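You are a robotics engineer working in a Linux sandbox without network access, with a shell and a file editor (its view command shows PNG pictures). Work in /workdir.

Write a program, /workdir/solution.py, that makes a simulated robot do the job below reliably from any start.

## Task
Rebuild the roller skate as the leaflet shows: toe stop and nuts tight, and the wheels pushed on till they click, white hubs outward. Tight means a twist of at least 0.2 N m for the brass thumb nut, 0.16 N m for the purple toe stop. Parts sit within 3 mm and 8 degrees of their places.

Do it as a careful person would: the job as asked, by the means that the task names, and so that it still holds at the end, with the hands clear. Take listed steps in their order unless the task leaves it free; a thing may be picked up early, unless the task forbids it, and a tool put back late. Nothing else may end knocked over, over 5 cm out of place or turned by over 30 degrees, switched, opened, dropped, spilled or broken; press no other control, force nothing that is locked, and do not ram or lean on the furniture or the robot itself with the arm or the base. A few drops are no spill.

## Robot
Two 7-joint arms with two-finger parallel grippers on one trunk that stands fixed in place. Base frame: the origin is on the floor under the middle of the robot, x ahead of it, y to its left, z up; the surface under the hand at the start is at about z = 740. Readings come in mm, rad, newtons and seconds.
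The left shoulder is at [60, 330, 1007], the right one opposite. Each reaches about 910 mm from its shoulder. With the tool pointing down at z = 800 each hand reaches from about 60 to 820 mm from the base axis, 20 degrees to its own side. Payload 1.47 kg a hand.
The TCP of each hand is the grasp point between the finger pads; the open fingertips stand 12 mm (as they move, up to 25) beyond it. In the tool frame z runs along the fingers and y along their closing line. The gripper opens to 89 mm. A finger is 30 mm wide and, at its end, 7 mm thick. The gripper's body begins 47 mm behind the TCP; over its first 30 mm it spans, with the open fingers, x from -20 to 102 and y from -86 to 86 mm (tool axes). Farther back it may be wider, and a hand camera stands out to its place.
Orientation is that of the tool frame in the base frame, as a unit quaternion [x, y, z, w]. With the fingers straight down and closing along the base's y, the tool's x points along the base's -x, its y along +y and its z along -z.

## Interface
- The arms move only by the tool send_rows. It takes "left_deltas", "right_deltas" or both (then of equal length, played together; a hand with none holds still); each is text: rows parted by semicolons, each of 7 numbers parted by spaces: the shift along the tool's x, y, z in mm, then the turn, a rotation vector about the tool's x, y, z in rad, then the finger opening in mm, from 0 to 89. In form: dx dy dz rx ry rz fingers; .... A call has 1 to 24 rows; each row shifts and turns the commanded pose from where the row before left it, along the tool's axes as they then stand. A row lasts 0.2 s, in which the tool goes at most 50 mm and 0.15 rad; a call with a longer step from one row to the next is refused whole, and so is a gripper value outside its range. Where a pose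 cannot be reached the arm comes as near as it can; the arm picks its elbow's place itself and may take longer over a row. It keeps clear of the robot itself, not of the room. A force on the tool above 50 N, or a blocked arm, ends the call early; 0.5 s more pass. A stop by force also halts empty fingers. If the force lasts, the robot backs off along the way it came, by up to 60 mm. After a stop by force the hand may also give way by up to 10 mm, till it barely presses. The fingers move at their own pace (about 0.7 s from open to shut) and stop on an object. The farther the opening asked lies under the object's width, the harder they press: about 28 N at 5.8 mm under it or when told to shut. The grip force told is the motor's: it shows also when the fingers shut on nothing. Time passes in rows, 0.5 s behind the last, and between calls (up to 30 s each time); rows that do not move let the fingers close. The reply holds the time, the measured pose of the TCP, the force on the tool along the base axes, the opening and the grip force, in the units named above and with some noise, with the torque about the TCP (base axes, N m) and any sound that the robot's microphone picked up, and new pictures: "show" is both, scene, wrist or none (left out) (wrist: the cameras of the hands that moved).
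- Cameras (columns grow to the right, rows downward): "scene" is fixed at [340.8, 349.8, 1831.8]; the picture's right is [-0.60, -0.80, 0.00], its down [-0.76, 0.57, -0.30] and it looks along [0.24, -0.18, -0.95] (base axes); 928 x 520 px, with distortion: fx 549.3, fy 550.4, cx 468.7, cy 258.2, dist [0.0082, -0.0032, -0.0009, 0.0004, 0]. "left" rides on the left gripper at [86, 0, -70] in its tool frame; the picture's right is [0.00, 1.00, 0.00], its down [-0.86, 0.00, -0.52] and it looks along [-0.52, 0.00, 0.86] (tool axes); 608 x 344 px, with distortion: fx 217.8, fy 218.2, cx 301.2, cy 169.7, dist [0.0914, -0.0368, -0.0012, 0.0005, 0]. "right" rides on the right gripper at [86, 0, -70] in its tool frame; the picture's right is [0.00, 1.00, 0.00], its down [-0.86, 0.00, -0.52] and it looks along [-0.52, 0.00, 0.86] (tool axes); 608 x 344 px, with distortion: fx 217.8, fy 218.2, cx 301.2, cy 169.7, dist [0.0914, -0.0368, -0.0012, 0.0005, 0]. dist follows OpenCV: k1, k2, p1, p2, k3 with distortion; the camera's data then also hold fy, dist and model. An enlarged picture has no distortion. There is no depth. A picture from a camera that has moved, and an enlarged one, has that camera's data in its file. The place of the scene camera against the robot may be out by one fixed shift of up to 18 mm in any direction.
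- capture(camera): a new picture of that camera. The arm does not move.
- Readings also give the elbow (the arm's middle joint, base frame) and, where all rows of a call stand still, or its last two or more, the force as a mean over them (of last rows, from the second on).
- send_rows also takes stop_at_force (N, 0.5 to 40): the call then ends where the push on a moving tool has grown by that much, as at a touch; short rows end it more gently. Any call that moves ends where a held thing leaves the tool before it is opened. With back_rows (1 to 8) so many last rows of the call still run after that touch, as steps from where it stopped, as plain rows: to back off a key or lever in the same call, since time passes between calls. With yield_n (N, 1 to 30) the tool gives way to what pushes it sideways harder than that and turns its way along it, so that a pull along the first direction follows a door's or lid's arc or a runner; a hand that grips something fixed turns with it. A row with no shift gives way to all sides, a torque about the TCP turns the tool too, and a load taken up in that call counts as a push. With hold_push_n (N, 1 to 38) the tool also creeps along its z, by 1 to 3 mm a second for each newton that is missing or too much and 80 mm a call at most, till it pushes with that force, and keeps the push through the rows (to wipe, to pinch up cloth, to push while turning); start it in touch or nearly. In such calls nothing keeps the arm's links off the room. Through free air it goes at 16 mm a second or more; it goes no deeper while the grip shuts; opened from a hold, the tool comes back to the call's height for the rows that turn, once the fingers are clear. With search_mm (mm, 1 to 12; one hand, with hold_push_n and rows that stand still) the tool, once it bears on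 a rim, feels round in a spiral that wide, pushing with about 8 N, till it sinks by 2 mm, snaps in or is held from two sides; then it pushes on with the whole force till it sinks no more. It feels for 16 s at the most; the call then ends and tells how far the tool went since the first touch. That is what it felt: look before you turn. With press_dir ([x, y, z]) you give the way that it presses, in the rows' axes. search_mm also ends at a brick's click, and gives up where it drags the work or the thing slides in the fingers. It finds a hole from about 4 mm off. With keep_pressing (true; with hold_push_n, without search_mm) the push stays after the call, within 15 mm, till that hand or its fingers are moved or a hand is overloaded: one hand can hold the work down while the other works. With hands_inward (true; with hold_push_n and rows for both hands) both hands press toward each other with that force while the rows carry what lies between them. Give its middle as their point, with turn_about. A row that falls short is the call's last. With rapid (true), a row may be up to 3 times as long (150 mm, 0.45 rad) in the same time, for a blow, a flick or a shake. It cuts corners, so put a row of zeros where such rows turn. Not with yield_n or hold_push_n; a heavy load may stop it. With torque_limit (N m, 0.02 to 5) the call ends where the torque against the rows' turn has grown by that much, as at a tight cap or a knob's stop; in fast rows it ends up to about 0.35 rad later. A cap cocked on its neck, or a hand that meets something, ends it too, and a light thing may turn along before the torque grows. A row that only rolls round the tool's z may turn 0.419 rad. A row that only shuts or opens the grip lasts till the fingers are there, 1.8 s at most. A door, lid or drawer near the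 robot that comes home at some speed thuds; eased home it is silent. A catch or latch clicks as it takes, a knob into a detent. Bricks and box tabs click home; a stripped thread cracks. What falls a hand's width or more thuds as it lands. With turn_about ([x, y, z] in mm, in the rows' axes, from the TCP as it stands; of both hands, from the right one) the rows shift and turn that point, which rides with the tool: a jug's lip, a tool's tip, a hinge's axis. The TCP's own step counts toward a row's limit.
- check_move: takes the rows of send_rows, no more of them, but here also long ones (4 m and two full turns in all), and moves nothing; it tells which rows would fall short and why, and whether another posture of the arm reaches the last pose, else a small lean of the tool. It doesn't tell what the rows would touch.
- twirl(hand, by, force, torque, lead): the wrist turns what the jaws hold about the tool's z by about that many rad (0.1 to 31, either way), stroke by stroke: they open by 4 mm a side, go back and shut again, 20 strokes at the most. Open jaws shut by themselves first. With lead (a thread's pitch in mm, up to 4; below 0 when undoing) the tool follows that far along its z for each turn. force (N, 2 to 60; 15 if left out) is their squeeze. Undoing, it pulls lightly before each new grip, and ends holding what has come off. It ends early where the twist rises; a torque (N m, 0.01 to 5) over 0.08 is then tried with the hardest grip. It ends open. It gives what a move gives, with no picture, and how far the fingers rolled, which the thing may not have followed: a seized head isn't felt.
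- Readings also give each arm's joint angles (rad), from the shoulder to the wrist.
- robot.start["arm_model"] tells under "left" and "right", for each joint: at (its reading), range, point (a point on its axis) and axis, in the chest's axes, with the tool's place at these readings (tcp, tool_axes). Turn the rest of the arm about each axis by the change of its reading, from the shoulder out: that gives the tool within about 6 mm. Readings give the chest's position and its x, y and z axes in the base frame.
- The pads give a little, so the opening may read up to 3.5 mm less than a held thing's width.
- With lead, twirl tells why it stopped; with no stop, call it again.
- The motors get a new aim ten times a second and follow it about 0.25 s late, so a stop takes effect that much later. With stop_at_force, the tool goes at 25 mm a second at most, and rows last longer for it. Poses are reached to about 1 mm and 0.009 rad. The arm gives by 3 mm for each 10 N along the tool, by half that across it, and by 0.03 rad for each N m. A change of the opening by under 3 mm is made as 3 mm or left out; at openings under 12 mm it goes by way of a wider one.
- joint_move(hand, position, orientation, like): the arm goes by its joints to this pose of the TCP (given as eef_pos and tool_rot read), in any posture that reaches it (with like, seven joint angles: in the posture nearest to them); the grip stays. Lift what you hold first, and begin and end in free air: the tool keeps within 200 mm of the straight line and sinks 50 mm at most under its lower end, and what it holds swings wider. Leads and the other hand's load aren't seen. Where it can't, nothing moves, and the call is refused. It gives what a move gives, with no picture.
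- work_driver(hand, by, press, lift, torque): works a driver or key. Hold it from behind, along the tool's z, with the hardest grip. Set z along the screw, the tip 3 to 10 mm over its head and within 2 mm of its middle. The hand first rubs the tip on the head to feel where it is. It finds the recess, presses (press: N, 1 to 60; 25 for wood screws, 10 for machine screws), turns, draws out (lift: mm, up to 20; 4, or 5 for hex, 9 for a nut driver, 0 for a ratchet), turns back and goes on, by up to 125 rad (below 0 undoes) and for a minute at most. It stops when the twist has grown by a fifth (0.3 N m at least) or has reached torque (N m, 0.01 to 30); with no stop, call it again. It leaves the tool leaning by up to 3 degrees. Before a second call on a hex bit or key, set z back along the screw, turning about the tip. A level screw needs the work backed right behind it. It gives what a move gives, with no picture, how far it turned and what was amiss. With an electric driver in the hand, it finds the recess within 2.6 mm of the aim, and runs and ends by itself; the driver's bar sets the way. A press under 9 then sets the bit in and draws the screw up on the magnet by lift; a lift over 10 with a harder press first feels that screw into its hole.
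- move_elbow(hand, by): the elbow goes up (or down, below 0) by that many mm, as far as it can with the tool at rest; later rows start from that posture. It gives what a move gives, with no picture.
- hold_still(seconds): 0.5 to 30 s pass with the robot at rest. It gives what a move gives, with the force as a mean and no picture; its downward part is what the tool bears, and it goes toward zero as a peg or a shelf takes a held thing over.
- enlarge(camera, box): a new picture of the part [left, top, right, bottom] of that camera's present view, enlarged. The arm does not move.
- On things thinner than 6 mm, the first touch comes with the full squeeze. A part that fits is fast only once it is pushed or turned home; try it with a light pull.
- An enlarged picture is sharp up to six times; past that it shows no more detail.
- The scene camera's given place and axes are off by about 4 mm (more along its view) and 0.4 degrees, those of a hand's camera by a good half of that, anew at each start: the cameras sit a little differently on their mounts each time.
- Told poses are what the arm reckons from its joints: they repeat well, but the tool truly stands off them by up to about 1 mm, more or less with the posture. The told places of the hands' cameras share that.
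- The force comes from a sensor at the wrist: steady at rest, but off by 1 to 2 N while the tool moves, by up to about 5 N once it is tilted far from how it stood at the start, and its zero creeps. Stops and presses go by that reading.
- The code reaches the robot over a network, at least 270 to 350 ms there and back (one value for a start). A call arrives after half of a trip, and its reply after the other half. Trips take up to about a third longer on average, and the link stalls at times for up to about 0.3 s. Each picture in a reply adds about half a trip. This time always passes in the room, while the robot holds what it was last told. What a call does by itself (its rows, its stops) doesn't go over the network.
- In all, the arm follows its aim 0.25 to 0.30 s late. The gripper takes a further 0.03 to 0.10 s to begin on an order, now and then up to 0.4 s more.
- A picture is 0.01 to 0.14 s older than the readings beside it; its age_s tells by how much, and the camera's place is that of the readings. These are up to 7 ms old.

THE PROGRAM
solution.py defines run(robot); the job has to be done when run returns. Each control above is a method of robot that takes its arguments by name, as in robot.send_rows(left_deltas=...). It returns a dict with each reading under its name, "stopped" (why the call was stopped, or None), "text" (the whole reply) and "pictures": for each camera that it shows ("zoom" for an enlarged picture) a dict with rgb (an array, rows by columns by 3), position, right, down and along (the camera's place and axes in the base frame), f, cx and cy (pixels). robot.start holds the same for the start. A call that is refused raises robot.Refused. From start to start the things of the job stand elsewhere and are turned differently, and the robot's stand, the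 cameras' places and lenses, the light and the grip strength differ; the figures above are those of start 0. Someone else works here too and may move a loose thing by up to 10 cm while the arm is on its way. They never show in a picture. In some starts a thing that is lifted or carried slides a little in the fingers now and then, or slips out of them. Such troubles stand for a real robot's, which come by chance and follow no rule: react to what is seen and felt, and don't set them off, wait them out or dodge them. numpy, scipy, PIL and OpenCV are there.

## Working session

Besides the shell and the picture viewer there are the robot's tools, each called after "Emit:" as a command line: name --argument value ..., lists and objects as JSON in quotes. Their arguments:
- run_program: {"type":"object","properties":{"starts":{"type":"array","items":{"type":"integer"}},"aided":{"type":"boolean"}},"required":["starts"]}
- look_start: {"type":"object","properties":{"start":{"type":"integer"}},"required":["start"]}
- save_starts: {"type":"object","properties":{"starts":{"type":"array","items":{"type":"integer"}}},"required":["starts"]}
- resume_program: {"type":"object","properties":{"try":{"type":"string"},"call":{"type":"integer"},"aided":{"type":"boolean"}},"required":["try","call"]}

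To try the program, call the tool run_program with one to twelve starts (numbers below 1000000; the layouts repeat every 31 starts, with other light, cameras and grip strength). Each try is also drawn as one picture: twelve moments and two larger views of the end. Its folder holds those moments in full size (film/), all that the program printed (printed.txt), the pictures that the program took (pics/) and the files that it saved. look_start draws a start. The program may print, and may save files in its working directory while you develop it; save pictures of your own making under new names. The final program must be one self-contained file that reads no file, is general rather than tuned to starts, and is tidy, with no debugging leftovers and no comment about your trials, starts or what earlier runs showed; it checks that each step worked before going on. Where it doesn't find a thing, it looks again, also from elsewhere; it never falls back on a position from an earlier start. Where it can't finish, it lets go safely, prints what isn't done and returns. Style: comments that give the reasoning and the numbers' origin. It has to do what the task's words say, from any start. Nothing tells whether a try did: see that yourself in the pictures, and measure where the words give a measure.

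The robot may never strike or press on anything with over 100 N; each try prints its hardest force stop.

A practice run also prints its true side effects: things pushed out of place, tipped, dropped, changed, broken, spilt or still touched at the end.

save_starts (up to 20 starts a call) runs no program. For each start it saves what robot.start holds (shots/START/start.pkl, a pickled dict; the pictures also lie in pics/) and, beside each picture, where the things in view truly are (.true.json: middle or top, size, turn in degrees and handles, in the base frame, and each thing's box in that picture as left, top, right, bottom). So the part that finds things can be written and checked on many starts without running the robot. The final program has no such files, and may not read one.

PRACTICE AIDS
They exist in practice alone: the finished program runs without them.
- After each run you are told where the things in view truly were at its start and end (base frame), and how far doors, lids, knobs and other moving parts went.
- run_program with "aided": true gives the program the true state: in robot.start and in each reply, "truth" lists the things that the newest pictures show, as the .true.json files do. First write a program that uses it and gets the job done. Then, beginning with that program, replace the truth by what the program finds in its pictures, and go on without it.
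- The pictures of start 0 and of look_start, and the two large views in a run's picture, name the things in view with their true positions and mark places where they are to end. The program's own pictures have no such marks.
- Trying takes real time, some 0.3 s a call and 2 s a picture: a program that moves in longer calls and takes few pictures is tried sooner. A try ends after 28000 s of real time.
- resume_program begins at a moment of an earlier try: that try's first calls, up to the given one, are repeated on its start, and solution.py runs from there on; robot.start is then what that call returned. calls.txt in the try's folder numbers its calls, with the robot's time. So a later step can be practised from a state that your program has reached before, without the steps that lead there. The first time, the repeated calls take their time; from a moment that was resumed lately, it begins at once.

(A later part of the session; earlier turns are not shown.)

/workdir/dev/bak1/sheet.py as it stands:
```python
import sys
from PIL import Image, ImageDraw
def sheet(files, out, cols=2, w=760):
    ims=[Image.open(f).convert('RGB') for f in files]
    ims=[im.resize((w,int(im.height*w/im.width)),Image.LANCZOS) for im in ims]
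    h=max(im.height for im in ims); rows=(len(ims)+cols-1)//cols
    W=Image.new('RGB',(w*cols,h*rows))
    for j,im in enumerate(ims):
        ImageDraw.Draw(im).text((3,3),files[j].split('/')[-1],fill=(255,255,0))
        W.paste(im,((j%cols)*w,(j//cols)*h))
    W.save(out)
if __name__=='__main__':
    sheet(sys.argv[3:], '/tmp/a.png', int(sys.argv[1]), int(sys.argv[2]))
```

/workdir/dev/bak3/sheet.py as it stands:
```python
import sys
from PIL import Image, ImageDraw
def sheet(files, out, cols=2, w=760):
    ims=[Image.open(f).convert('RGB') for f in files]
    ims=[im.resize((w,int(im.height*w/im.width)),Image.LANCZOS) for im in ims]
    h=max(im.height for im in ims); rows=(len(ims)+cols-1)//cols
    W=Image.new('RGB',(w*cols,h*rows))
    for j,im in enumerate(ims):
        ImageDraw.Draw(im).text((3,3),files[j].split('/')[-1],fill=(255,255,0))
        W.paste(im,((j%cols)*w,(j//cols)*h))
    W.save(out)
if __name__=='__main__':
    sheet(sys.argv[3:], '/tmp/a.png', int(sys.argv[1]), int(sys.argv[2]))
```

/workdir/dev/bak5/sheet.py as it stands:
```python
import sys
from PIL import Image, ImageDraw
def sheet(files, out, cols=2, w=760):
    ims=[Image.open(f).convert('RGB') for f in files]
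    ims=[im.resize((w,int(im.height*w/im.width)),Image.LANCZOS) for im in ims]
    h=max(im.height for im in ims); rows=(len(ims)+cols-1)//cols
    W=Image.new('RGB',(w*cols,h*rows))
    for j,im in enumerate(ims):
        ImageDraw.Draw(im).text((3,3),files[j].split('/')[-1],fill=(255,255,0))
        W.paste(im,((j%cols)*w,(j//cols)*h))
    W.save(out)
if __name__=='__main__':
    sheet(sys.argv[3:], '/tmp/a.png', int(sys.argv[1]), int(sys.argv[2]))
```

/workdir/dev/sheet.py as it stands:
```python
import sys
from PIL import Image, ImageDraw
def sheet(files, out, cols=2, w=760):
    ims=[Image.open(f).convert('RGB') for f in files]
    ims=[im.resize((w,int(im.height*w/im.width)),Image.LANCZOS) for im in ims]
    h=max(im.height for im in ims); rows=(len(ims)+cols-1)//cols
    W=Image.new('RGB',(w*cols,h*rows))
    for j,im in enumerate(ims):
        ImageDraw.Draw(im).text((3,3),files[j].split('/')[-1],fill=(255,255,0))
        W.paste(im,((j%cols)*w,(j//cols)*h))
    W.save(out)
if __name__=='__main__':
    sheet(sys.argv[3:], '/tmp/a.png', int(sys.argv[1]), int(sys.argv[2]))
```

Emit:
run_program --starts '[25,26,27,28,29,30,131,136,143,147]'

```text
start 25: the program ran to its end; ended at 1493 s after 670 calls; force stops 0; side effects: none; picture: runs/066_start25/film.png
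truly, at the start (base frame, mm): steel washer middle [639.0, 424.0, 761.0], turned -105.0 degrees; orange cushion middle [653.0, 477.0, 756.0], turned -105.0 degrees; blue cushion middle [667.0, 530.0, 755.0], turned -105.0 degrees; steel washer middle [682.0, 583.0, 760.0], turned -105.0 degrees; skate truck middle [584.0, 623.0, 773.0], turned -15.0 degrees; steel washer middle [813.0, 58.0, 760.0], turned -111.0 degrees; orange cushion middle [794.0, 7.0, 756.0], turned -111.0 degrees; blue cushion middle [774.0, -45.0, 755.0], turned -111.0 degrees; steel washer middle [754.0, -96.0, 760.0], turned -111.0 degrees; skate truck middle [652.0, -71.0, 773.0], turned -21.0 degrees; pink wheel middle [537.0, 448.0, 780.0], turned -35.0 degrees; pink wheel middle [554.0, 514.0, 780.0], turned -35.0 degrees; brass thumb nut middle [696.0, 639.0, 755.0], turned -105.0 degrees; pink wheel middle [716.0, 98.0, 780.0], turned -134.0 degrees; pink wheel middle [692.0, 35.0, 780.0], turned -134.0 degrees; brass thumb nut middle [733.0, -150.0, 755.0], turned -111.0 degrees
truly, at the end (base frame, mm): steel washer middle [760.0, 211.0, 946.0], turned -52.0 degrees; orange cushion middle [760.0, 211.0, 921.0], turned -40.0 degrees; blue cushion middle [676.0, 210.0, 938.0], turned -50.0 degrees; steel washer middle [760.0, 210.0, 912.0], turned -100.0 degrees; skate truck middle [663.0, 210.0, 926.0], turned -179.0 degrees; steel washer middle [676.0, 210.0, 946.0], turned 168.0 degrees; orange cushion middle [675.0, 210.0, 921.0], turned -100.0 degrees; blue cushion middle [760.0, 210.0, 938.0], turned -96.0 degrees; steel washer middle [676.0, 209.0, 912.0], turned -141.0 degrees; skate truck middle [773.0, 211.0, 926.0], turned -1.0 degrees; pink wheel middle [783.0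, 159.0, 942.0], turned 179.0 degrees; pink wheel middle [784.0, 262.0, 942.0], turned 179.0 degrees; brass thumb nut middle [676.0, 210.0, 954.0], turned -35.0 degrees; pink wheel middle [653.0, 158.0, 942.0], turned 1.0 degrees; pink wheel middle [651.0, 261.0, 942.0], turned 1.0 degrees; brass thumb nut middle [760.0, 210.0, 954.0], turned -22.0 degrees
upper front steel washer: the fingers closed to 0.0 mm on the steel washer; trying again
Done: the skate is rebuilt.

start 26: the program ran to its end; ended at 2084 s after 903 calls; force stops 0; side effects: skate barrel1 on the floor; picture: runs/066_start26/film.png
truly, at the start (base frame, mm): steel washer middle [675.0, 332.0, 760.0], turned -80.0 degrees; orange cushion middle [665.0, 386.0, 756.0], turned -80.0 degrees; blue cushion middle [656.0, 440.0, 755.0], turned -80.0 degrees; steel washer middle [646.0, 494.0, 760.0], turned -80.0 degrees; skate truck middle [541.0, 488.0, 773.0], turned 10.0 degrees; steel washer middle [689.0, -138.0, 760.0], turned -72.0 degrees; orange cushion middle [706.0, -191.0, 756.0], turned -72.0 degrees; blue cushion middle [723.0, -243.0, 755.0], turned -72.0 degrees; steel washer middle [739.0, -295.0, 760.0], turned -72.0 degrees; skate truck middle [644.0, -339.0, 773.0], turned 18.0 degrees; pink wheel middle [572.0, 310.0, 780.0], turned -57.0 degrees; pink wheel middle [560.0, 377.0, 780.0], turned -57.0 degrees; brass thumb nut middle [636.0, 551.0, 755.0], turned -80.0 degrees; pink wheel middle [588.0, -167.0, 780.0], turned -95.0 degrees; pink wheel middle [609.0, -232.0, 780.0], turned -95.0 degrees; brass thumb nut middle [757.0, -351.0, 755.0], turned -72.0 degrees
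truly, at the end (base frame, mm): steel washer middle [759.0, 110.0, 913.0], turned -151.0 degrees; orange cushion middle [760.0, 109.0, 921.0], turned -52.0 degrees; blue cushion middle [656.0, 440.0, 755.0], turned -80.0 degrees; steel washer middle [646.0, 494.0, 760.0], turned -80.0 degrees; skate truck middle [541.0, 488.0, 773.0], turned 10.0 degrees; steel washer middle [689.0, -138.0, 760.0], turned -72.0 degrees; orange cushion middle [204.0, -258.0, 12.0], turned 77.0 degrees; blue cushion middle [723.0, -243.0, 755.0], turned -72.0 degrees; steel washer middle [675.0, 110.0, 913.0], turned 20.0 degrees; skate truck middle [644.0, -339.0, 773.0], turned 18.0 degrees; pink wheel middle [572.0, 310.0, 780.0], turned -101.0 degrees; pink wheel middle [560.0, 377.0, 780.0], turned -113.0 degrees; brass thumb nut middle [636.0, 551.0, 755.0], turned -80.0 degrees; pink wheel middle [588.0, -167.0, 780.0], turned -93.0 degrees; pink wheel middle [609.0, -232.0, 780.0], turned -53.0 degrees; brass thumb nut middle [757.0, -351.0, 755.0], turned -72.0 degrees
front orange cushion: the orange cushion slipped out of the fingers; trying again
front orange cushion: the orange cushion is not where it was; trying again
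Giving up: a orange cushion lies where the fingers cannot get at it.
Not done: front orange cushion not fitted; rear truck not fitted; front truck not fitted; rear blue cushion not fitted; front blue cushion not fitted; upper rear steel washer not fitted; upper front steel washer not fitted; rear brass thumb nut not fitted; front brass thumb nut not fitted; rear left wheel not fitted; rear right wheel not fitted; front right wheel not fitted; front left wheel not fitted.

start 27: the program ran to its end; ended at 1525 s after 756 calls; force stops 0; side effects: none; picture: runs/066_start27/film.png
truly, at the start (base frame, mm): steel washer middle [681.0, 228.0, 760.0], turned -103.0 degrees; orange cushion middle [694.0, 282.0, 756.0], turned -103.0 degrees; blue cushion middle [707.0, 335.0, 755.0], turned -103.0 degrees; steel washer middle [719.0, 389.0, 760.0], turned -103.0 degrees; skate truck middle [621.0, 425.0, 773.0], turned -13.0 degrees; steel washer middle [741.0, -137.0, 760.0], turned -89.0 degrees; orange cushion middle [743.0, -192.0, 756.0], turned -89.0 degrees; blue cushion middle [744.0, -247.0, 755.0], turned -89.0 degrees; steel washer middle [745.0, -302.0, 760.0], turned -89.0 degrees; skate truck middle [642.0, -318.0, 773.0], turned 1.0 degrees; pink wheel middle [579.0, 249.0, 780.0], turned -81.0 degrees; pink wheel middle [594.0, 316.0, 780.0], turned -81.0 degrees; brass thumb nut middle [733.0, 445.0, 755.0], turned -103.0 degrees; pink wheel middle [636.0, -137.0, 780.0], turned -111.0 degrees; pink wheel middle [638.0, -205.0, 780.0], turned -111.0 degrees; brass thumb nut middle [747.0, -360.0, 755.0], turned -89.0 degrees
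truly, at the end (base frame, mm): steel washer middle [760.0, 110.0, 912.0], turned -69.0 degrees; orange cushion middle [760.0, 110.0, 921.0], turned -69.0 degrees; blue cushion middle [761.0, 111.0, 938.0], turned -38.0 degrees; steel washer middle [760.0, 111.0, 946.0], turned -29.0 degrees; skate truck middle [773.0, 111.0, 926.0], turned 0.0 degrees; steel washer middle [677.0, 110.0, 946.0], turned -40.0 degrees; orange cushion middle [676.0, 110.0, 921.0], turned -20.0 degrees; blue cushion middle [675.0, 110.0, 938.0], turned -20.0 degrees; steel washer middle [676.0, 110.0, 912.0], turned -100.0 degrees; skate truck middle [663.0, 110.0, 926.0], turned -179.0 degrees; pink wheel middle [651.0, 161.0, 942.0], turned -179.0 degrees; pink wheel middle [784.0, 162.0, 942.0], turned 180.0 degrees; brass thumb nut middle [760.0, 110.0, 954.0], turned 3.0 degrees; pink wheel middle [653.0, 58.0, 942.0], turned 1.0 degrees; pink wheel middle [783.0, 59.0, 942.0], turned 0.0 degrees; brass thumb nut middle [676.0, 110.0, 954.0], turned -59.0 degrees
Done: the skate is rebuilt.

start 28: the program ran to its end; ended at 1662 s after 819 calls; force stops 0; side effects: none; picture: runs/066_start28/film.png
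truly, at the start (base frame, mm): steel washer middle [706.0, 303.0, 760.0], turned -86.0 degrees; orange cushion middle [702.0, 358.0, 756.0], turned -86.0 degrees; blue cushion middle [698.0, 412.0, 755.0], turned -86.0 degrees; steel washer middle [694.0, 467.0, 760.0], turned -86.0 degrees; skate truck middle [589.0, 473.0, 773.0], turned 4.0 degrees; steel washer middle [816.0, -55.0, 760.0], turned -110.0 degrees; orange cushion middle [797.0, -106.0, 756.0], turned -110.0 degrees; blue cushion middle [778.0, -158.0, 755.0], turned -110.0 degrees; steel washer middle [759.0, -209.0, 760.0], turned -110.0 degrees; skate truck middle [657.0, -185.0, 773.0], turned -20.0 degrees; pink wheel middle [601.0, 292.0, 780.0], turned -63.0 degrees; pink wheel middle [596.0, 360.0, 780.0], turned -63.0 degrees; brass thumb nut middle [690.0, 525.0, 755.0], turned -86.0 degrees; pink wheel middle [719.0, -15.0, 780.0], turned -133.0 degrees; pink wheel middle [695.0, -79.0, 780.0], turned -133.0 degrees; brass thumb nut middle [738.0, -264.0, 755.0], turned -110.0 degrees
truly, at the end (base frame, mm): steel washer middle [761.0, 110.0, 912.0], turned -161.0 degrees; orange cushion middle [761.0, 111.0, 921.0], turned -52.0 degrees; blue cushion middle [759.0, 110.0, 938.0], turned -26.0 degrees; steel washer middle [759.0, 110.0, 946.0], turned -17.0 degrees; skate truck middle [663.0, 109.0, 926.0], turned 180.0 degrees; steel washer middle [676.0, 110.0, 946.0], turned 178.0 degrees; orange cushion middle [675.0, 110.0, 921.0], turned -91.0 degrees; blue cushion middle [676.0, 109.0, 938.0], turned -161.0 degrees; steel washer middle [676.0, 109.0, 912.0], turned -37.0 degrees; skate truck middle [773.0, 110.0, 926.0], turned 1.0 degrees; pink wheel middle [652.0,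 161.0, 942.0], turned 180.0 degrees; pink wheel middle [783.0, 162.0, 942.0], turned -179.0 degrees; brass thumb nut middle [760.0, 110.0, 954.0], turned 6.0 degrees; pink wheel middle [785.0, 59.0, 942.0], turned 1.0 degrees; pink wheel middle [652.0, 58.0, 942.0], turned 0.0 degrees; brass thumb nut middle [676.0, 110.0, 954.0], turned 27.0 degrees
Done: the skate is rebuilt.

start 29: the program ran to its end; ended at 1559 s after 746 calls; force stops 0; side effects: none; picture: runs/066_start29/film.png
truly, at the start (base frame, mm): steel washer middle [709.0, 339.0, 760.0], turned -91.0 degrees; orange cushion middle [710.0, 394.0, 756.0], turned -91.0 degrees; blue cushion middle [711.0, 449.0, 755.0], turned -91.0 degrees; steel washer middle [712.0, 504.0, 760.0], turned -91.0 degrees; skate truck middle [608.0, 518.0, 773.0], turned -1.0 degrees; steel washer middle [749.0, -94.0, 760.0], turned -88.0 degrees; orange cushion middle [751.0, -149.0, 756.0], turned -88.0 degrees; blue cushion middle [754.0, -204.0, 755.0], turned -88.0 degrees; steel washer middle [756.0, -259.0, 760.0], turned -88.0 degrees; skate truck middle [653.0, -277.0, 773.0], turned 2.0 degrees; pink wheel middle [604.0, 337.0, 780.0], turned -68.0 degrees; pink wheel middle [605.0, 405.0, 780.0], turned -68.0 degrees; brass thumb nut middle [713.0, 562.0, 755.0], turned -91.0 degrees; pink wheel middle [644.0, -96.0, 780.0], turned -110.0 degrees; pink wheel middle [647.0, -164.0, 780.0], turned -110.0 degrees; brass thumb nut middle [759.0, -317.0, 755.0], turned -88.0 degrees
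truly, at the end (base frame, mm): steel washer middle [760.0, 111.0, 912.0], turned -58.0 degrees; orange cushion middle [760.0, 110.0, 921.0], turned -58.0 degrees; blue cushion middle [760.0, 110.0, 938.0], turned -30.0 degrees; steel washer middle [760.0, 110.0, 946.0], turned -21.0 degrees; skate truck middle [773.0, 111.0, 926.0], turned 0.0 degrees; steel washer middle [676.0, 110.0, 946.0], turned -54.0 degrees; orange cushion middle [676.0, 110.0, 921.0], turned -99.0 degrees; blue cushion middle [675.0, 110.0, 938.0], turned -132.0 degrees; steel washer middle [676.0, 111.0, 912.0], turned -8.0 degrees; skate truck middle [663.0, 110.0, 926.0], turned -179.0 degrees; pink wheel middle [651.0, 161.0, 942.0], turned -179.0 degrees; pink wheel middle [784.0, 162.0, 942.0], turned 180.0 degrees; brass thumb nut middle [760.0, 110.0, 954.0], turned -9.0 degrees; pink wheel middle [783.0, 59.0, 942.0], turned 0.0 degrees; pink wheel middle [653.0, 58.0, 942.0], turned 1.0 degrees; brass thumb nut middle [676.0, 110.0, 954.0], turned -50.0 degrees
Done: the skate is rebuilt.

start 30: the program ran to its end; ended at 1614 s after 788 calls; force stops 0; side effects: none; picture: runs/066_start30/film.png
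truly, at the start (base frame, mm): steel washer middle [652.0, 212.0, 760.0], turned -110.0 degrees; orange cushion middle [671.0, 263.0, 756.0], turned -110.0 degrees; blue cushion middle [690.0, 315.0, 755.0], turned -110.0 degrees; steel washer middle [709.0, 366.0, 760.0], turned -110.0 degrees; skate truck middle [616.0, 415.0, 773.0], turned -20.0 degrees; steel washer middle [711.0, -124.0, 760.0], turned -103.0 degrees; orange cushion middle [699.0, -177.0, 756.0], turned -103.0 degrees; blue cushion middle [687.0, -231.0, 755.0], turned -103.0 degrees; steel washer middle [674.0, -284.0, 760.0], turned -103.0 degrees; skate truck middle [570.0, -274.0, 773.0], turned -13.0 degrees; pink wheel middle [552.0, 245.0, 780.0], turned -88.0 degrees; pink wheel middle [576.0, 309.0, 780.0], turned -88.0 degrees; brass thumb nut middle [730.0, 421.0, 755.0], turned -110.0 degrees; pink wheel middle [610.0, -97.0, 780.0], turned -126.0 degrees; pink wheel middle [594.0, -163.0, 780.0], turned -126.0 degrees; brass thumb nut middle [661.0, -341.0, 755.0], turned -103.0 degrees
truly, at the end (base frame, mm): steel washer middle [760.0, 111.0, 946.0], turned 7.0 degrees; orange cushion middle [759.0, 111.0, 921.0], turned -69.0 degrees; blue cushion middle [760.0, 111.0, 938.0], turned -41.0 degrees; steel washer middle [759.0, 110.0, 912.0], turned -81.0 degrees; skate truck middle [663.0, 109.0, 926.0], turned -179.0 degrees; steel washer middle [676.0, 109.0, 946.0], turned -57.0 degrees; orange cushion middle [676.0, 109.0, 921.0], turned -21.0 degrees; blue cushion middle [676.0, 110.0, 938.0], turned -120.0 degrees; steel washer middle [676.0, 109.0, 912.0], turned -10.0 degrees; skate truck middle [773.0, 111.0, 926.0], turned 0.0 degrees; pink wheel middle [651.0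, 161.0, 942.0], turned -179.0 degrees; pink wheel middle [784.0, 162.0, 942.0], turned -180.0 degrees; brass thumb nut middle [760.0, 110.0, 954.0], turned -18.0 degrees; pink wheel middle [784.0, 59.0, 942.0], turned 0.0 degrees; pink wheel middle [653.0, 58.0, 942.0], turned 1.0 degrees; brass thumb nut middle [676.0, 110.0, 954.0], turned -16.0 degrees
front blue cushion: the blue cushion is not on its pin; trying again
front blue cushion: the blue cushion slipped out of the fingers; trying again
Done: the skate is rebuilt.

start 131: the program ran to its end; ended at 1623 s after 832 calls; force stops 0; side effects: none; picture: runs/066_start131/film.png
truly, at the start (base frame, mm): steel washer middle [715.0, 357.0, 760.0], turned -88.0 degrees; orange cushion middle [713.0, 412.0, 756.0], turned -88.0 degrees; blue cushion middle [711.0, 467.0, 755.0], turned -88.0 degrees; steel washer middle [709.0, 522.0, 760.0], turned -88.0 degrees; skate truck middle [605.0, 531.0, 773.0], turned 2.0 degrees; steel washer middle [660.0, -81.0, 760.0], turned -71.0 degrees; orange cushion middle [678.0, -133.0, 756.0], turned -71.0 degrees; blue cushion middle [696.0, -185.0, 755.0], turned -71.0 degrees; steel washer middle [714.0, -236.0, 760.0], turned -71.0 degrees; skate truck middle [620.0, -283.0, 773.0], turned 19.0 degrees; pink wheel middle [610.0, 350.0, 780.0], turned -65.0 degrees; pink wheel middle [608.0, 418.0, 780.0], turned -66.0 degrees; brass thumb nut middle [707.0, 580.0, 755.0], turned -88.0 degrees; pink wheel middle [560.0, -112.0, 780.0], turned -94.0 degrees; pink wheel middle [582.0, -176.0, 780.0], turned -94.0 degrees; brass thumb nut middle [733.0, -291.0, 755.0], turned -71.0 degrees
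truly, at the end (base frame, mm): steel washer middle [759.0, 110.0, 946.0], turned -106.0 degrees; orange cushion middle [760.0, 111.0, 921.0], turned -59.0 degrees; blue cushion middle [761.0, 110.0, 938.0], turned -30.0 degrees; steel washer middle [759.0, 110.0, 912.0], turned -69.0 degrees; skate truck middle [773.0, 111.0, 926.0], turned -1.0 degrees; steel washer middle [677.0, 110.0, 946.0], turned -31.0 degrees; orange cushion middle [676.0, 110.0, 921.0], turned 9.0 degrees; blue cushion middle [676.0, 110.0, 938.0], turned -10.0 degrees; steel washer middle [676.0, 111.0, 912.0], turned 12.0 degrees; skate truck middle [663.0, 109.0, 926.0], turned 180.0 degrees; pink wheel middle [653.0, 161.0, 942.0], turned 180.0 degrees; pink wheel middle [785.0, 162.0, 942.0], turned 179.0 degrees; brass thumb nut middle [760.0, 110.0, 954.0], turned -9.0 degrees; pink wheel middle [652.0, 58.0, 942.0], turned 0.0 degrees; pink wheel middle [783.0, 59.0, 942.0], turned -1.0 degrees; brass thumb nut middle [676.0, 110.0, 954.0], turned 64.0 degrees
toe stop: the toe stop is not where it was; trying again
upper rear steel washer: the steel washer slipped out of the fingers; trying again
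Done: the skate is rebuilt.

start 136: the program ran to its end; ended at 1623 s after 774 calls; force stops 0; side effects: none; picture: runs/066_start136/film.png
truly, at the start (base frame, mm): steel washer middle [643.0, 185.0, 760.0], turned -100.0 degrees; orange cushion middle [652.0, 240.0, 756.0], turned -100.0 degrees; blue cushion middle [662.0, 294.0, 755.0], turned -100.0 degrees; steel washer middle [671.0, 348.0, 760.0], turned -100.0 degrees; skate truck middle [571.0, 379.0, 773.0], turned -10.0 degrees; steel washer middle [797.0, -55.0, 760.0], turned -93.0 degrees; orange cushion middle [793.0, -109.0, 756.0], turned -93.0 degrees; blue cushion middle [790.0, -164.0, 755.0], turned -93.0 degrees; steel washer middle [787.0, -219.0, 760.0], turned -93.0 degrees; skate truck middle [683.0, -226.0, 773.0], turned -3.0 degrees; pink wheel middle [539.0, 200.0, 780.0], turned -30.0 degrees; pink wheel middle [550.0, 267.0, 780.0], turned -30.0 degrees; brass thumb nut middle [681.0, 405.0, 755.0], turned -100.0 degrees; pink wheel middle [692.0, -46.0, 780.0], turned -116.0 degrees; pink wheel middle [688.0, -113.0, 780.0], turned -116.0 degrees; brass thumb nut middle [784.0, -277.0, 755.0], turned -93.0 degrees
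truly, at the end (base frame, mm): steel washer middle [759.0, 110.0, 946.0], turned 9.0 degrees; orange cushion middle [760.0, 110.0, 921.0], turned -58.0 degrees; blue cushion middle [760.0, 110.0, 938.0], turned -81.0 degrees; steel washer middle [760.0, 110.0, 912.0], turned -69.0 degrees; skate truck middle [663.0, 110.0, 926.0], turned -178.0 degrees; steel washer middle [675.0, 109.0, 912.0], turned -70.0 degrees; orange cushion middle [675.0, 110.0, 921.0], turned -130.0 degrees; blue cushion middle [676.0, 110.0, 938.0], turned -139.0 degrees; steel washer middle [676.0, 109.0, 946.0], turned -140.0 degrees; skate truck middle [773.0, 111.0, 926.0], turned 0.0 degrees; pink wheel middle [784.0, 162.0, 942.0], turned 180.0 degrees; pink wheel middle [650.0, 161.0, 942.0], turned -178.0 degrees; brass thumb nut middle [760.0, 110.0, 954.0], turned 5.0 degrees; pink wheel middle [654.0, 58.0, 942.0], turned 2.0 degrees; pink wheel middle [783.0, 59.0, 942.0], turned 0.0 degrees; brass thumb nut middle [676.0, 110.0, 954.0], turned 40.0 degrees
toe stop: the fingers closed to 0.0 mm on the toe stop; trying again
Done: the skate is rebuilt.

start 143: the program ran to its end; ended at 1562 s after 699 calls; force stops 0; side effects: none; picture: runs/066_start143/film.png
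truly, at the start (base frame, mm): steel washer middle [660.0, -270.0, 760.0], turned -135.0 degrees; orange cushion middle [700.0, -231.0, 756.0], turned -135.0 degrees; blue cushion middle [739.0, -192.0, 755.0], turned -135.0 degrees; steel washer middle [778.0, -154.0, 760.0], turned -135.0 degrees; skate truck middle [714.0, -71.0, 773.0], turned -45.0 degrees; steel washer middle [399.0, -513.0, 760.0], turned -116.0 degrees; orange cushion middle [375.0, -563.0, 756.0], turned -116.0 degrees; blue cushion middle [352.0, -612.0, 755.0], turned -116.0 degrees; steel washer middle [328.0, -662.0, 760.0], turned -116.0 degrees; skate truck middle [229.0, -629.0, 773.0], turned -26.0 degrees; pink wheel middle [584.0, -197.0, 780.0], turned -113.0 degrees; pink wheel middle [633.0, -149.0, 780.0], turned -113.0 degrees; brass thumb nut middle [819.0, -113.0, 755.0], turned -135.0 degrees; pink wheel middle [306.0, -465.0, 780.0], turned 174.0 degrees; pink wheel middle [276.0, -527.0, 780.0], turned 174.0 degrees; brass thumb nut middle [303.0, -714.0, 755.0], turned -116.0 degrees
truly, at the end (base frame, mm): steel washer middle [555.0, -400.0, 912.0], turned -167.0 degrees; orange cushion middle [615.0, -459.0, 921.0], turned -174.0 degrees; blue cushion middle [615.0, -460.0, 938.0], turned -146.0 degrees; steel washer middle [615.0, -459.0, 912.0], turned 164.0 degrees; skate truck middle [624.0, -468.0, 926.0], turned -44.0 degrees; steel washer middle [556.0, -400.0, 946.0], turned -87.0 degrees; orange cushion middle [555.0, -400.0, 921.0], turned -105.0 degrees; blue cushion middle [555.0, -400.0, 938.0], turned -65.0 degrees; steel washer middle [615.0, -459.0, 946.0], turned 164.0 degrees; skate truck middle [546.0, -392.0, 926.0], turned 135.0 degrees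; pink wheel middle [668.0, -439.0, 942.0], turned 136.0 degrees; pink wheel middle [502.0, -420.0, 942.0], turned 135.0 degrees; brass thumb nut middle [556.0, -400.0, 954.0], turned -110.0 degrees; pink wheel middle [575.0, -347.0, 942.0], turned -45.0 degrees; pink wheel middle [596.0, -513.0, 942.0], turned -44.0 degrees; brass thumb nut middle [615.0, -459.0, 954.0], turned -79.0 degrees
toe stop: the toe stop slipped out of the fingers; trying again
front brass thumb nut: the brass thumb nut slipped out of the fingers; trying again
front brass thumb nut: the brass thumb nut slipped out of the fingers; trying again
front brass thumb nut: the brass thumb nut slipped out of the fingers; trying again
Done: the skate is rebuilt.

start 147: the program ran to its end; ended at 2058 s after 936 calls; force stops 0; side effects: none; picture: runs/066_start147/film.png
truly, at the start (base frame, mm): steel washer middle [725.0, 267.0, 760.0], turned -86.0 degrees; orange cushion middle [721.0, 322.0, 756.0], turned -86.0 degrees; blue cushion middle [717.0, 376.0, 755.0], turned -86.0 degrees; steel washer middle [713.0, 431.0, 760.0], turned -86.0 degrees; skate truck middle [609.0, 437.0, 773.0], turned 4.0 degrees; steel washer middle [718.0, -113.0, 760.0], turned -80.0 degrees; orange cushion middle [727.0, -168.0, 756.0], turned -80.0 degrees; blue cushion middle [736.0, -222.0, 755.0], turned -80.0 degrees; steel washer middle [746.0, -276.0, 760.0], turned -80.0 degrees; skate truck middle [645.0, -306.0, 773.0], turned 10.0 degrees; pink wheel middle [621.0, 256.0, 780.0], turned -63.0 degrees; pink wheel middle [616.0, 324.0, 780.0], turned -63.0 degrees; brass thumb nut middle [709.0, 489.0, 755.0], turned -86.0 degrees; pink wheel middle [614.0, -128.0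, 780.0], turned -103.0 degrees; pink wheel middle [625.0, -195.0, 780.0], turned -103.0 degrees; brass thumb nut middle [756.0, -333.0, 755.0], turned -80.0 degrees
truly, at the end (base frame, mm): steel washer middle [760.0, 110.0, 912.0], turned -53.0 degrees; orange cushion middle [760.0, 111.0, 921.0], turned -161.0 degrees; blue cushion middle [760.0, 110.0, 938.0], turned -25.0 degrees; steel washer middle [760.0, 110.0, 946.0], turned -18.0 degrees; skate truck middle [773.0, 111.0, 926.0], turned 0.0 degrees; steel washer middle [677.0, 110.0, 912.0], turned -37.0 degrees; orange cushion middle [676.0, 110.0, 921.0], turned -9.0 degrees; blue cushion middle [676.0, 111.0, 938.0], turned -24.0 degrees; steel washer middle [676.0, 110.0, 946.0], turned -130.0 degrees; skate truck middle [663.0, 109.0, 926.0], turned 180.0 degrees; pink wheel middle [652.0, 161.0, 942.0], turned 180.0 degrees; pink wheel middle [784.0, 162.0, 942.0], turned -180.0 degrees; brass thumb nut middle [760.0, 110.0, 954.0], turned 10.0 degrees; pink wheel middle [652.0, 58.0, 942.0], turned 0.0 degrees; pink wheel middle [784.0, 59.0, 942.0], turned 0.0 degrees; brass thumb nut middle [676.0, 110.0, 954.0], turned 49.0 degrees
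lower front steel washer: the steel washer slipped out of the fingers; trying again
front right wheel: the wheel slipped out of the fingers; trying again
front right wheel: the wheel slipped out of the fingers; trying again
front right wheel: the way with the wheel ended early: out of reach; trying again
front right wheel: the way with the wheel ended early: out of reach; trying again
front right wheel: the way with the wheel ended early: out of reach; trying again
front right wheel: the way with the wheel ended early: out of reach; trying again
front right wheel: the way with the wheel ended early: out of reach; trying again
front right wheel: the way with the wheel ended early: out of reach; trying again
front right wheel: the wheel slipped out of the fingers; trying again
front right wheel: the wheel slipped out of the fingers; trying again
Done: the skate is rebuilt.
```

```bash
cd /workdir/runs; ls 066_start26 | head; ls 066_start26/pics | head -5; ls 066_start26/pics | wc -l; sed -n 1,3p 066_start147/calls.txt; cd ../dev; python3 sheet.py 4 400 $(for s in 25 27 28 29 30 131 136 143 147; do ls ../runs/066_start$s/pics/*zoom*.png | sort -V | tail -2; done)
```

```text
calls.txt
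film
film.png
pics
printed.txt
solution.py
000_left.json
000_left.png
000_right.json
000_right.png
000_scene.json
852
1 3.8 s joint_move
2 7.6 s joint_move
3 8.0 s capture
```

View /tmp/a.png

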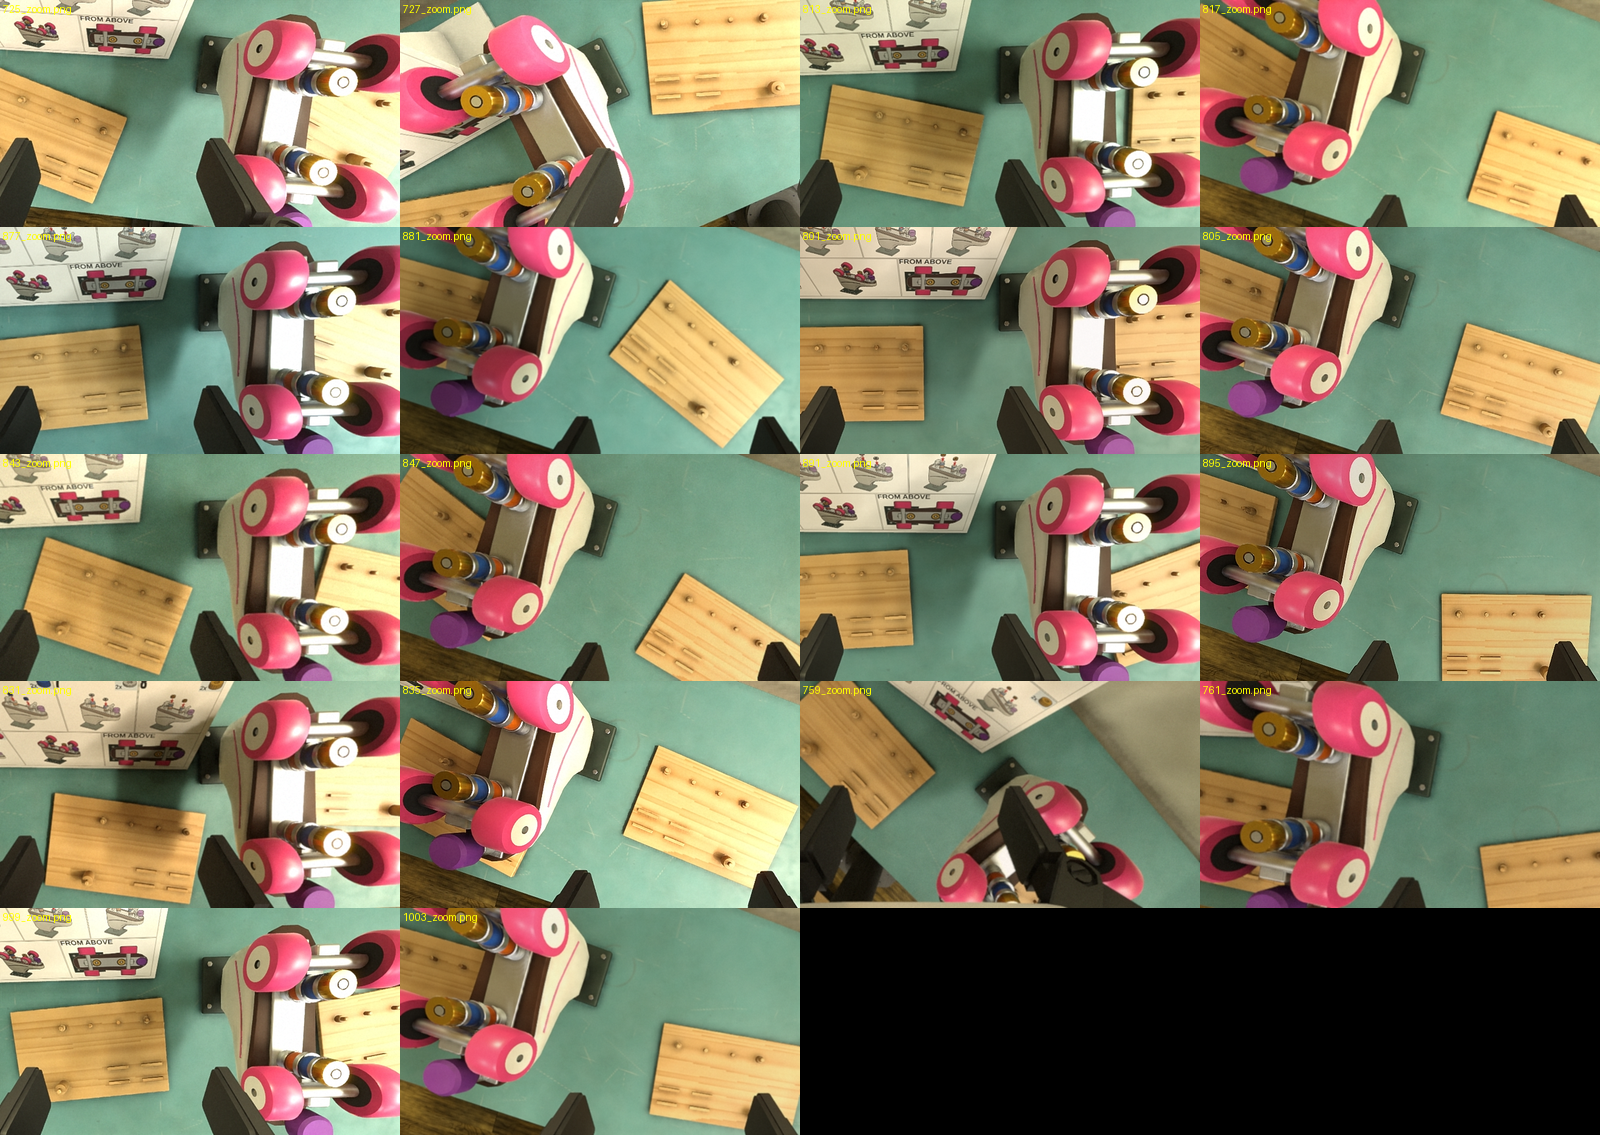

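View /workdir/runs/066_start26/film.png

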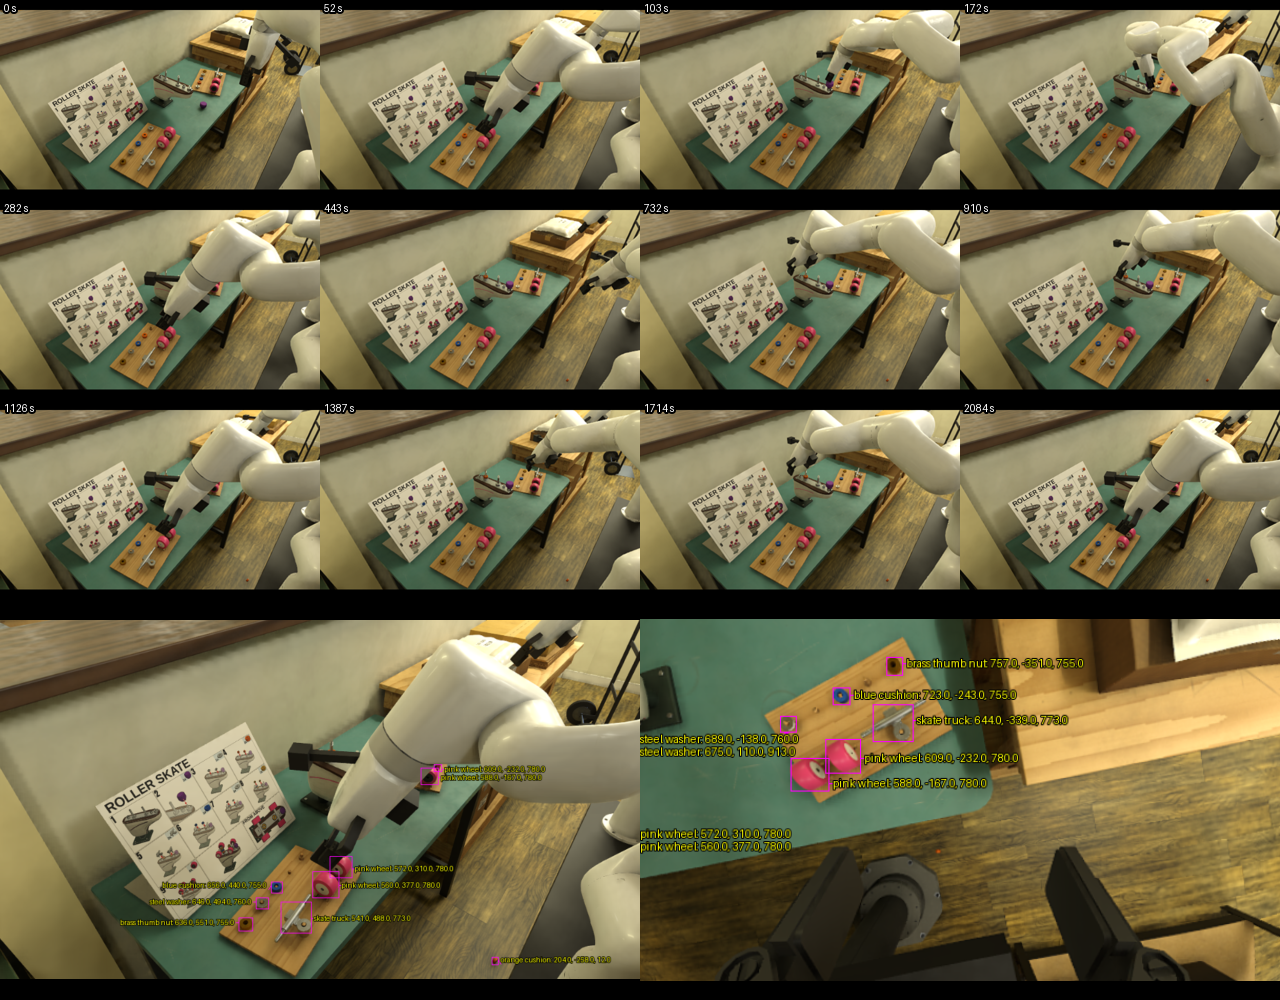

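```bash
cd /workdir; cmp solution.py dev/final_v2.py && echo same; wc -l solution.py; ls runs | tail -15; ls runs/066_start25 runs/066_start147; ls runs/066_start25/pics | tail -8
```

```text
same
1949 solution.py
065_start106
065_start107
065_start109
065_start113
065_start114
066_start131
066_start136
066_start143
066_start147
066_start25
066_start26
066_start27
066_start28
066_start29
066_start30
runs/066_start147:
calls.txt
film
film.png
pics
printed.txt
solution.py

runs/066_start25:
calls.txt
film
film.png
pics
printed.txt
solution.py
703_zoom.json
703_zoom.png
721_zoom.json
721_zoom.png
725_zoom.json
725_zoom.png
727_zoom.json
727_zoom.png
```

```bash
cd /workdir; cat runs/066_start147/printed.txt | tail -40; echo; cat runs/066_start26/printed.txt | tail -20
```

```text
lower front steel washer: the steel washer slipped out of the fingers; trying again
front right wheel: the wheel slipped out of the fingers; trying again
front right wheel: the wheel slipped out of the fingers; trying again
front right wheel: the way with the wheel ended early: out of reach; trying again
front right wheel: the way with the wheel ended early: out of reach; trying again
front right wheel: the way with the wheel ended early: out of reach; trying again
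front right wheel: the way with the wheel ended early: out of reach; trying again
front right wheel: the way with the wheel ended early: out of reach; trying again
front right wheel: the way with the wheel ended early: out of reach; trying again
front right wheel: the wheel slipped out of the fingers; trying again
front right wheel: the wheel slipped out of the fingers; trying again
Done: the skate is rebuilt.

front orange cushion: the orange cushion slipped out of the fingers; trying again
front orange cushion: the orange cushion is not where it was; trying again
Giving up: a orange cushion lies where the fingers cannot get at it.
Not done: front orange cushion not fitted; rear truck not fitted; front truck not fitted; rear blue cushion not fitted; front blue cushion not fitted; upper rear steel washer not fitted; upper front steel washer not fitted; rear brass thumb nut not fitted; front brass thumb nut not fitted; rear left wheel not fitted; rear right wheel not fitted; front right wheel not fitted; front left wheel not fitted.
```

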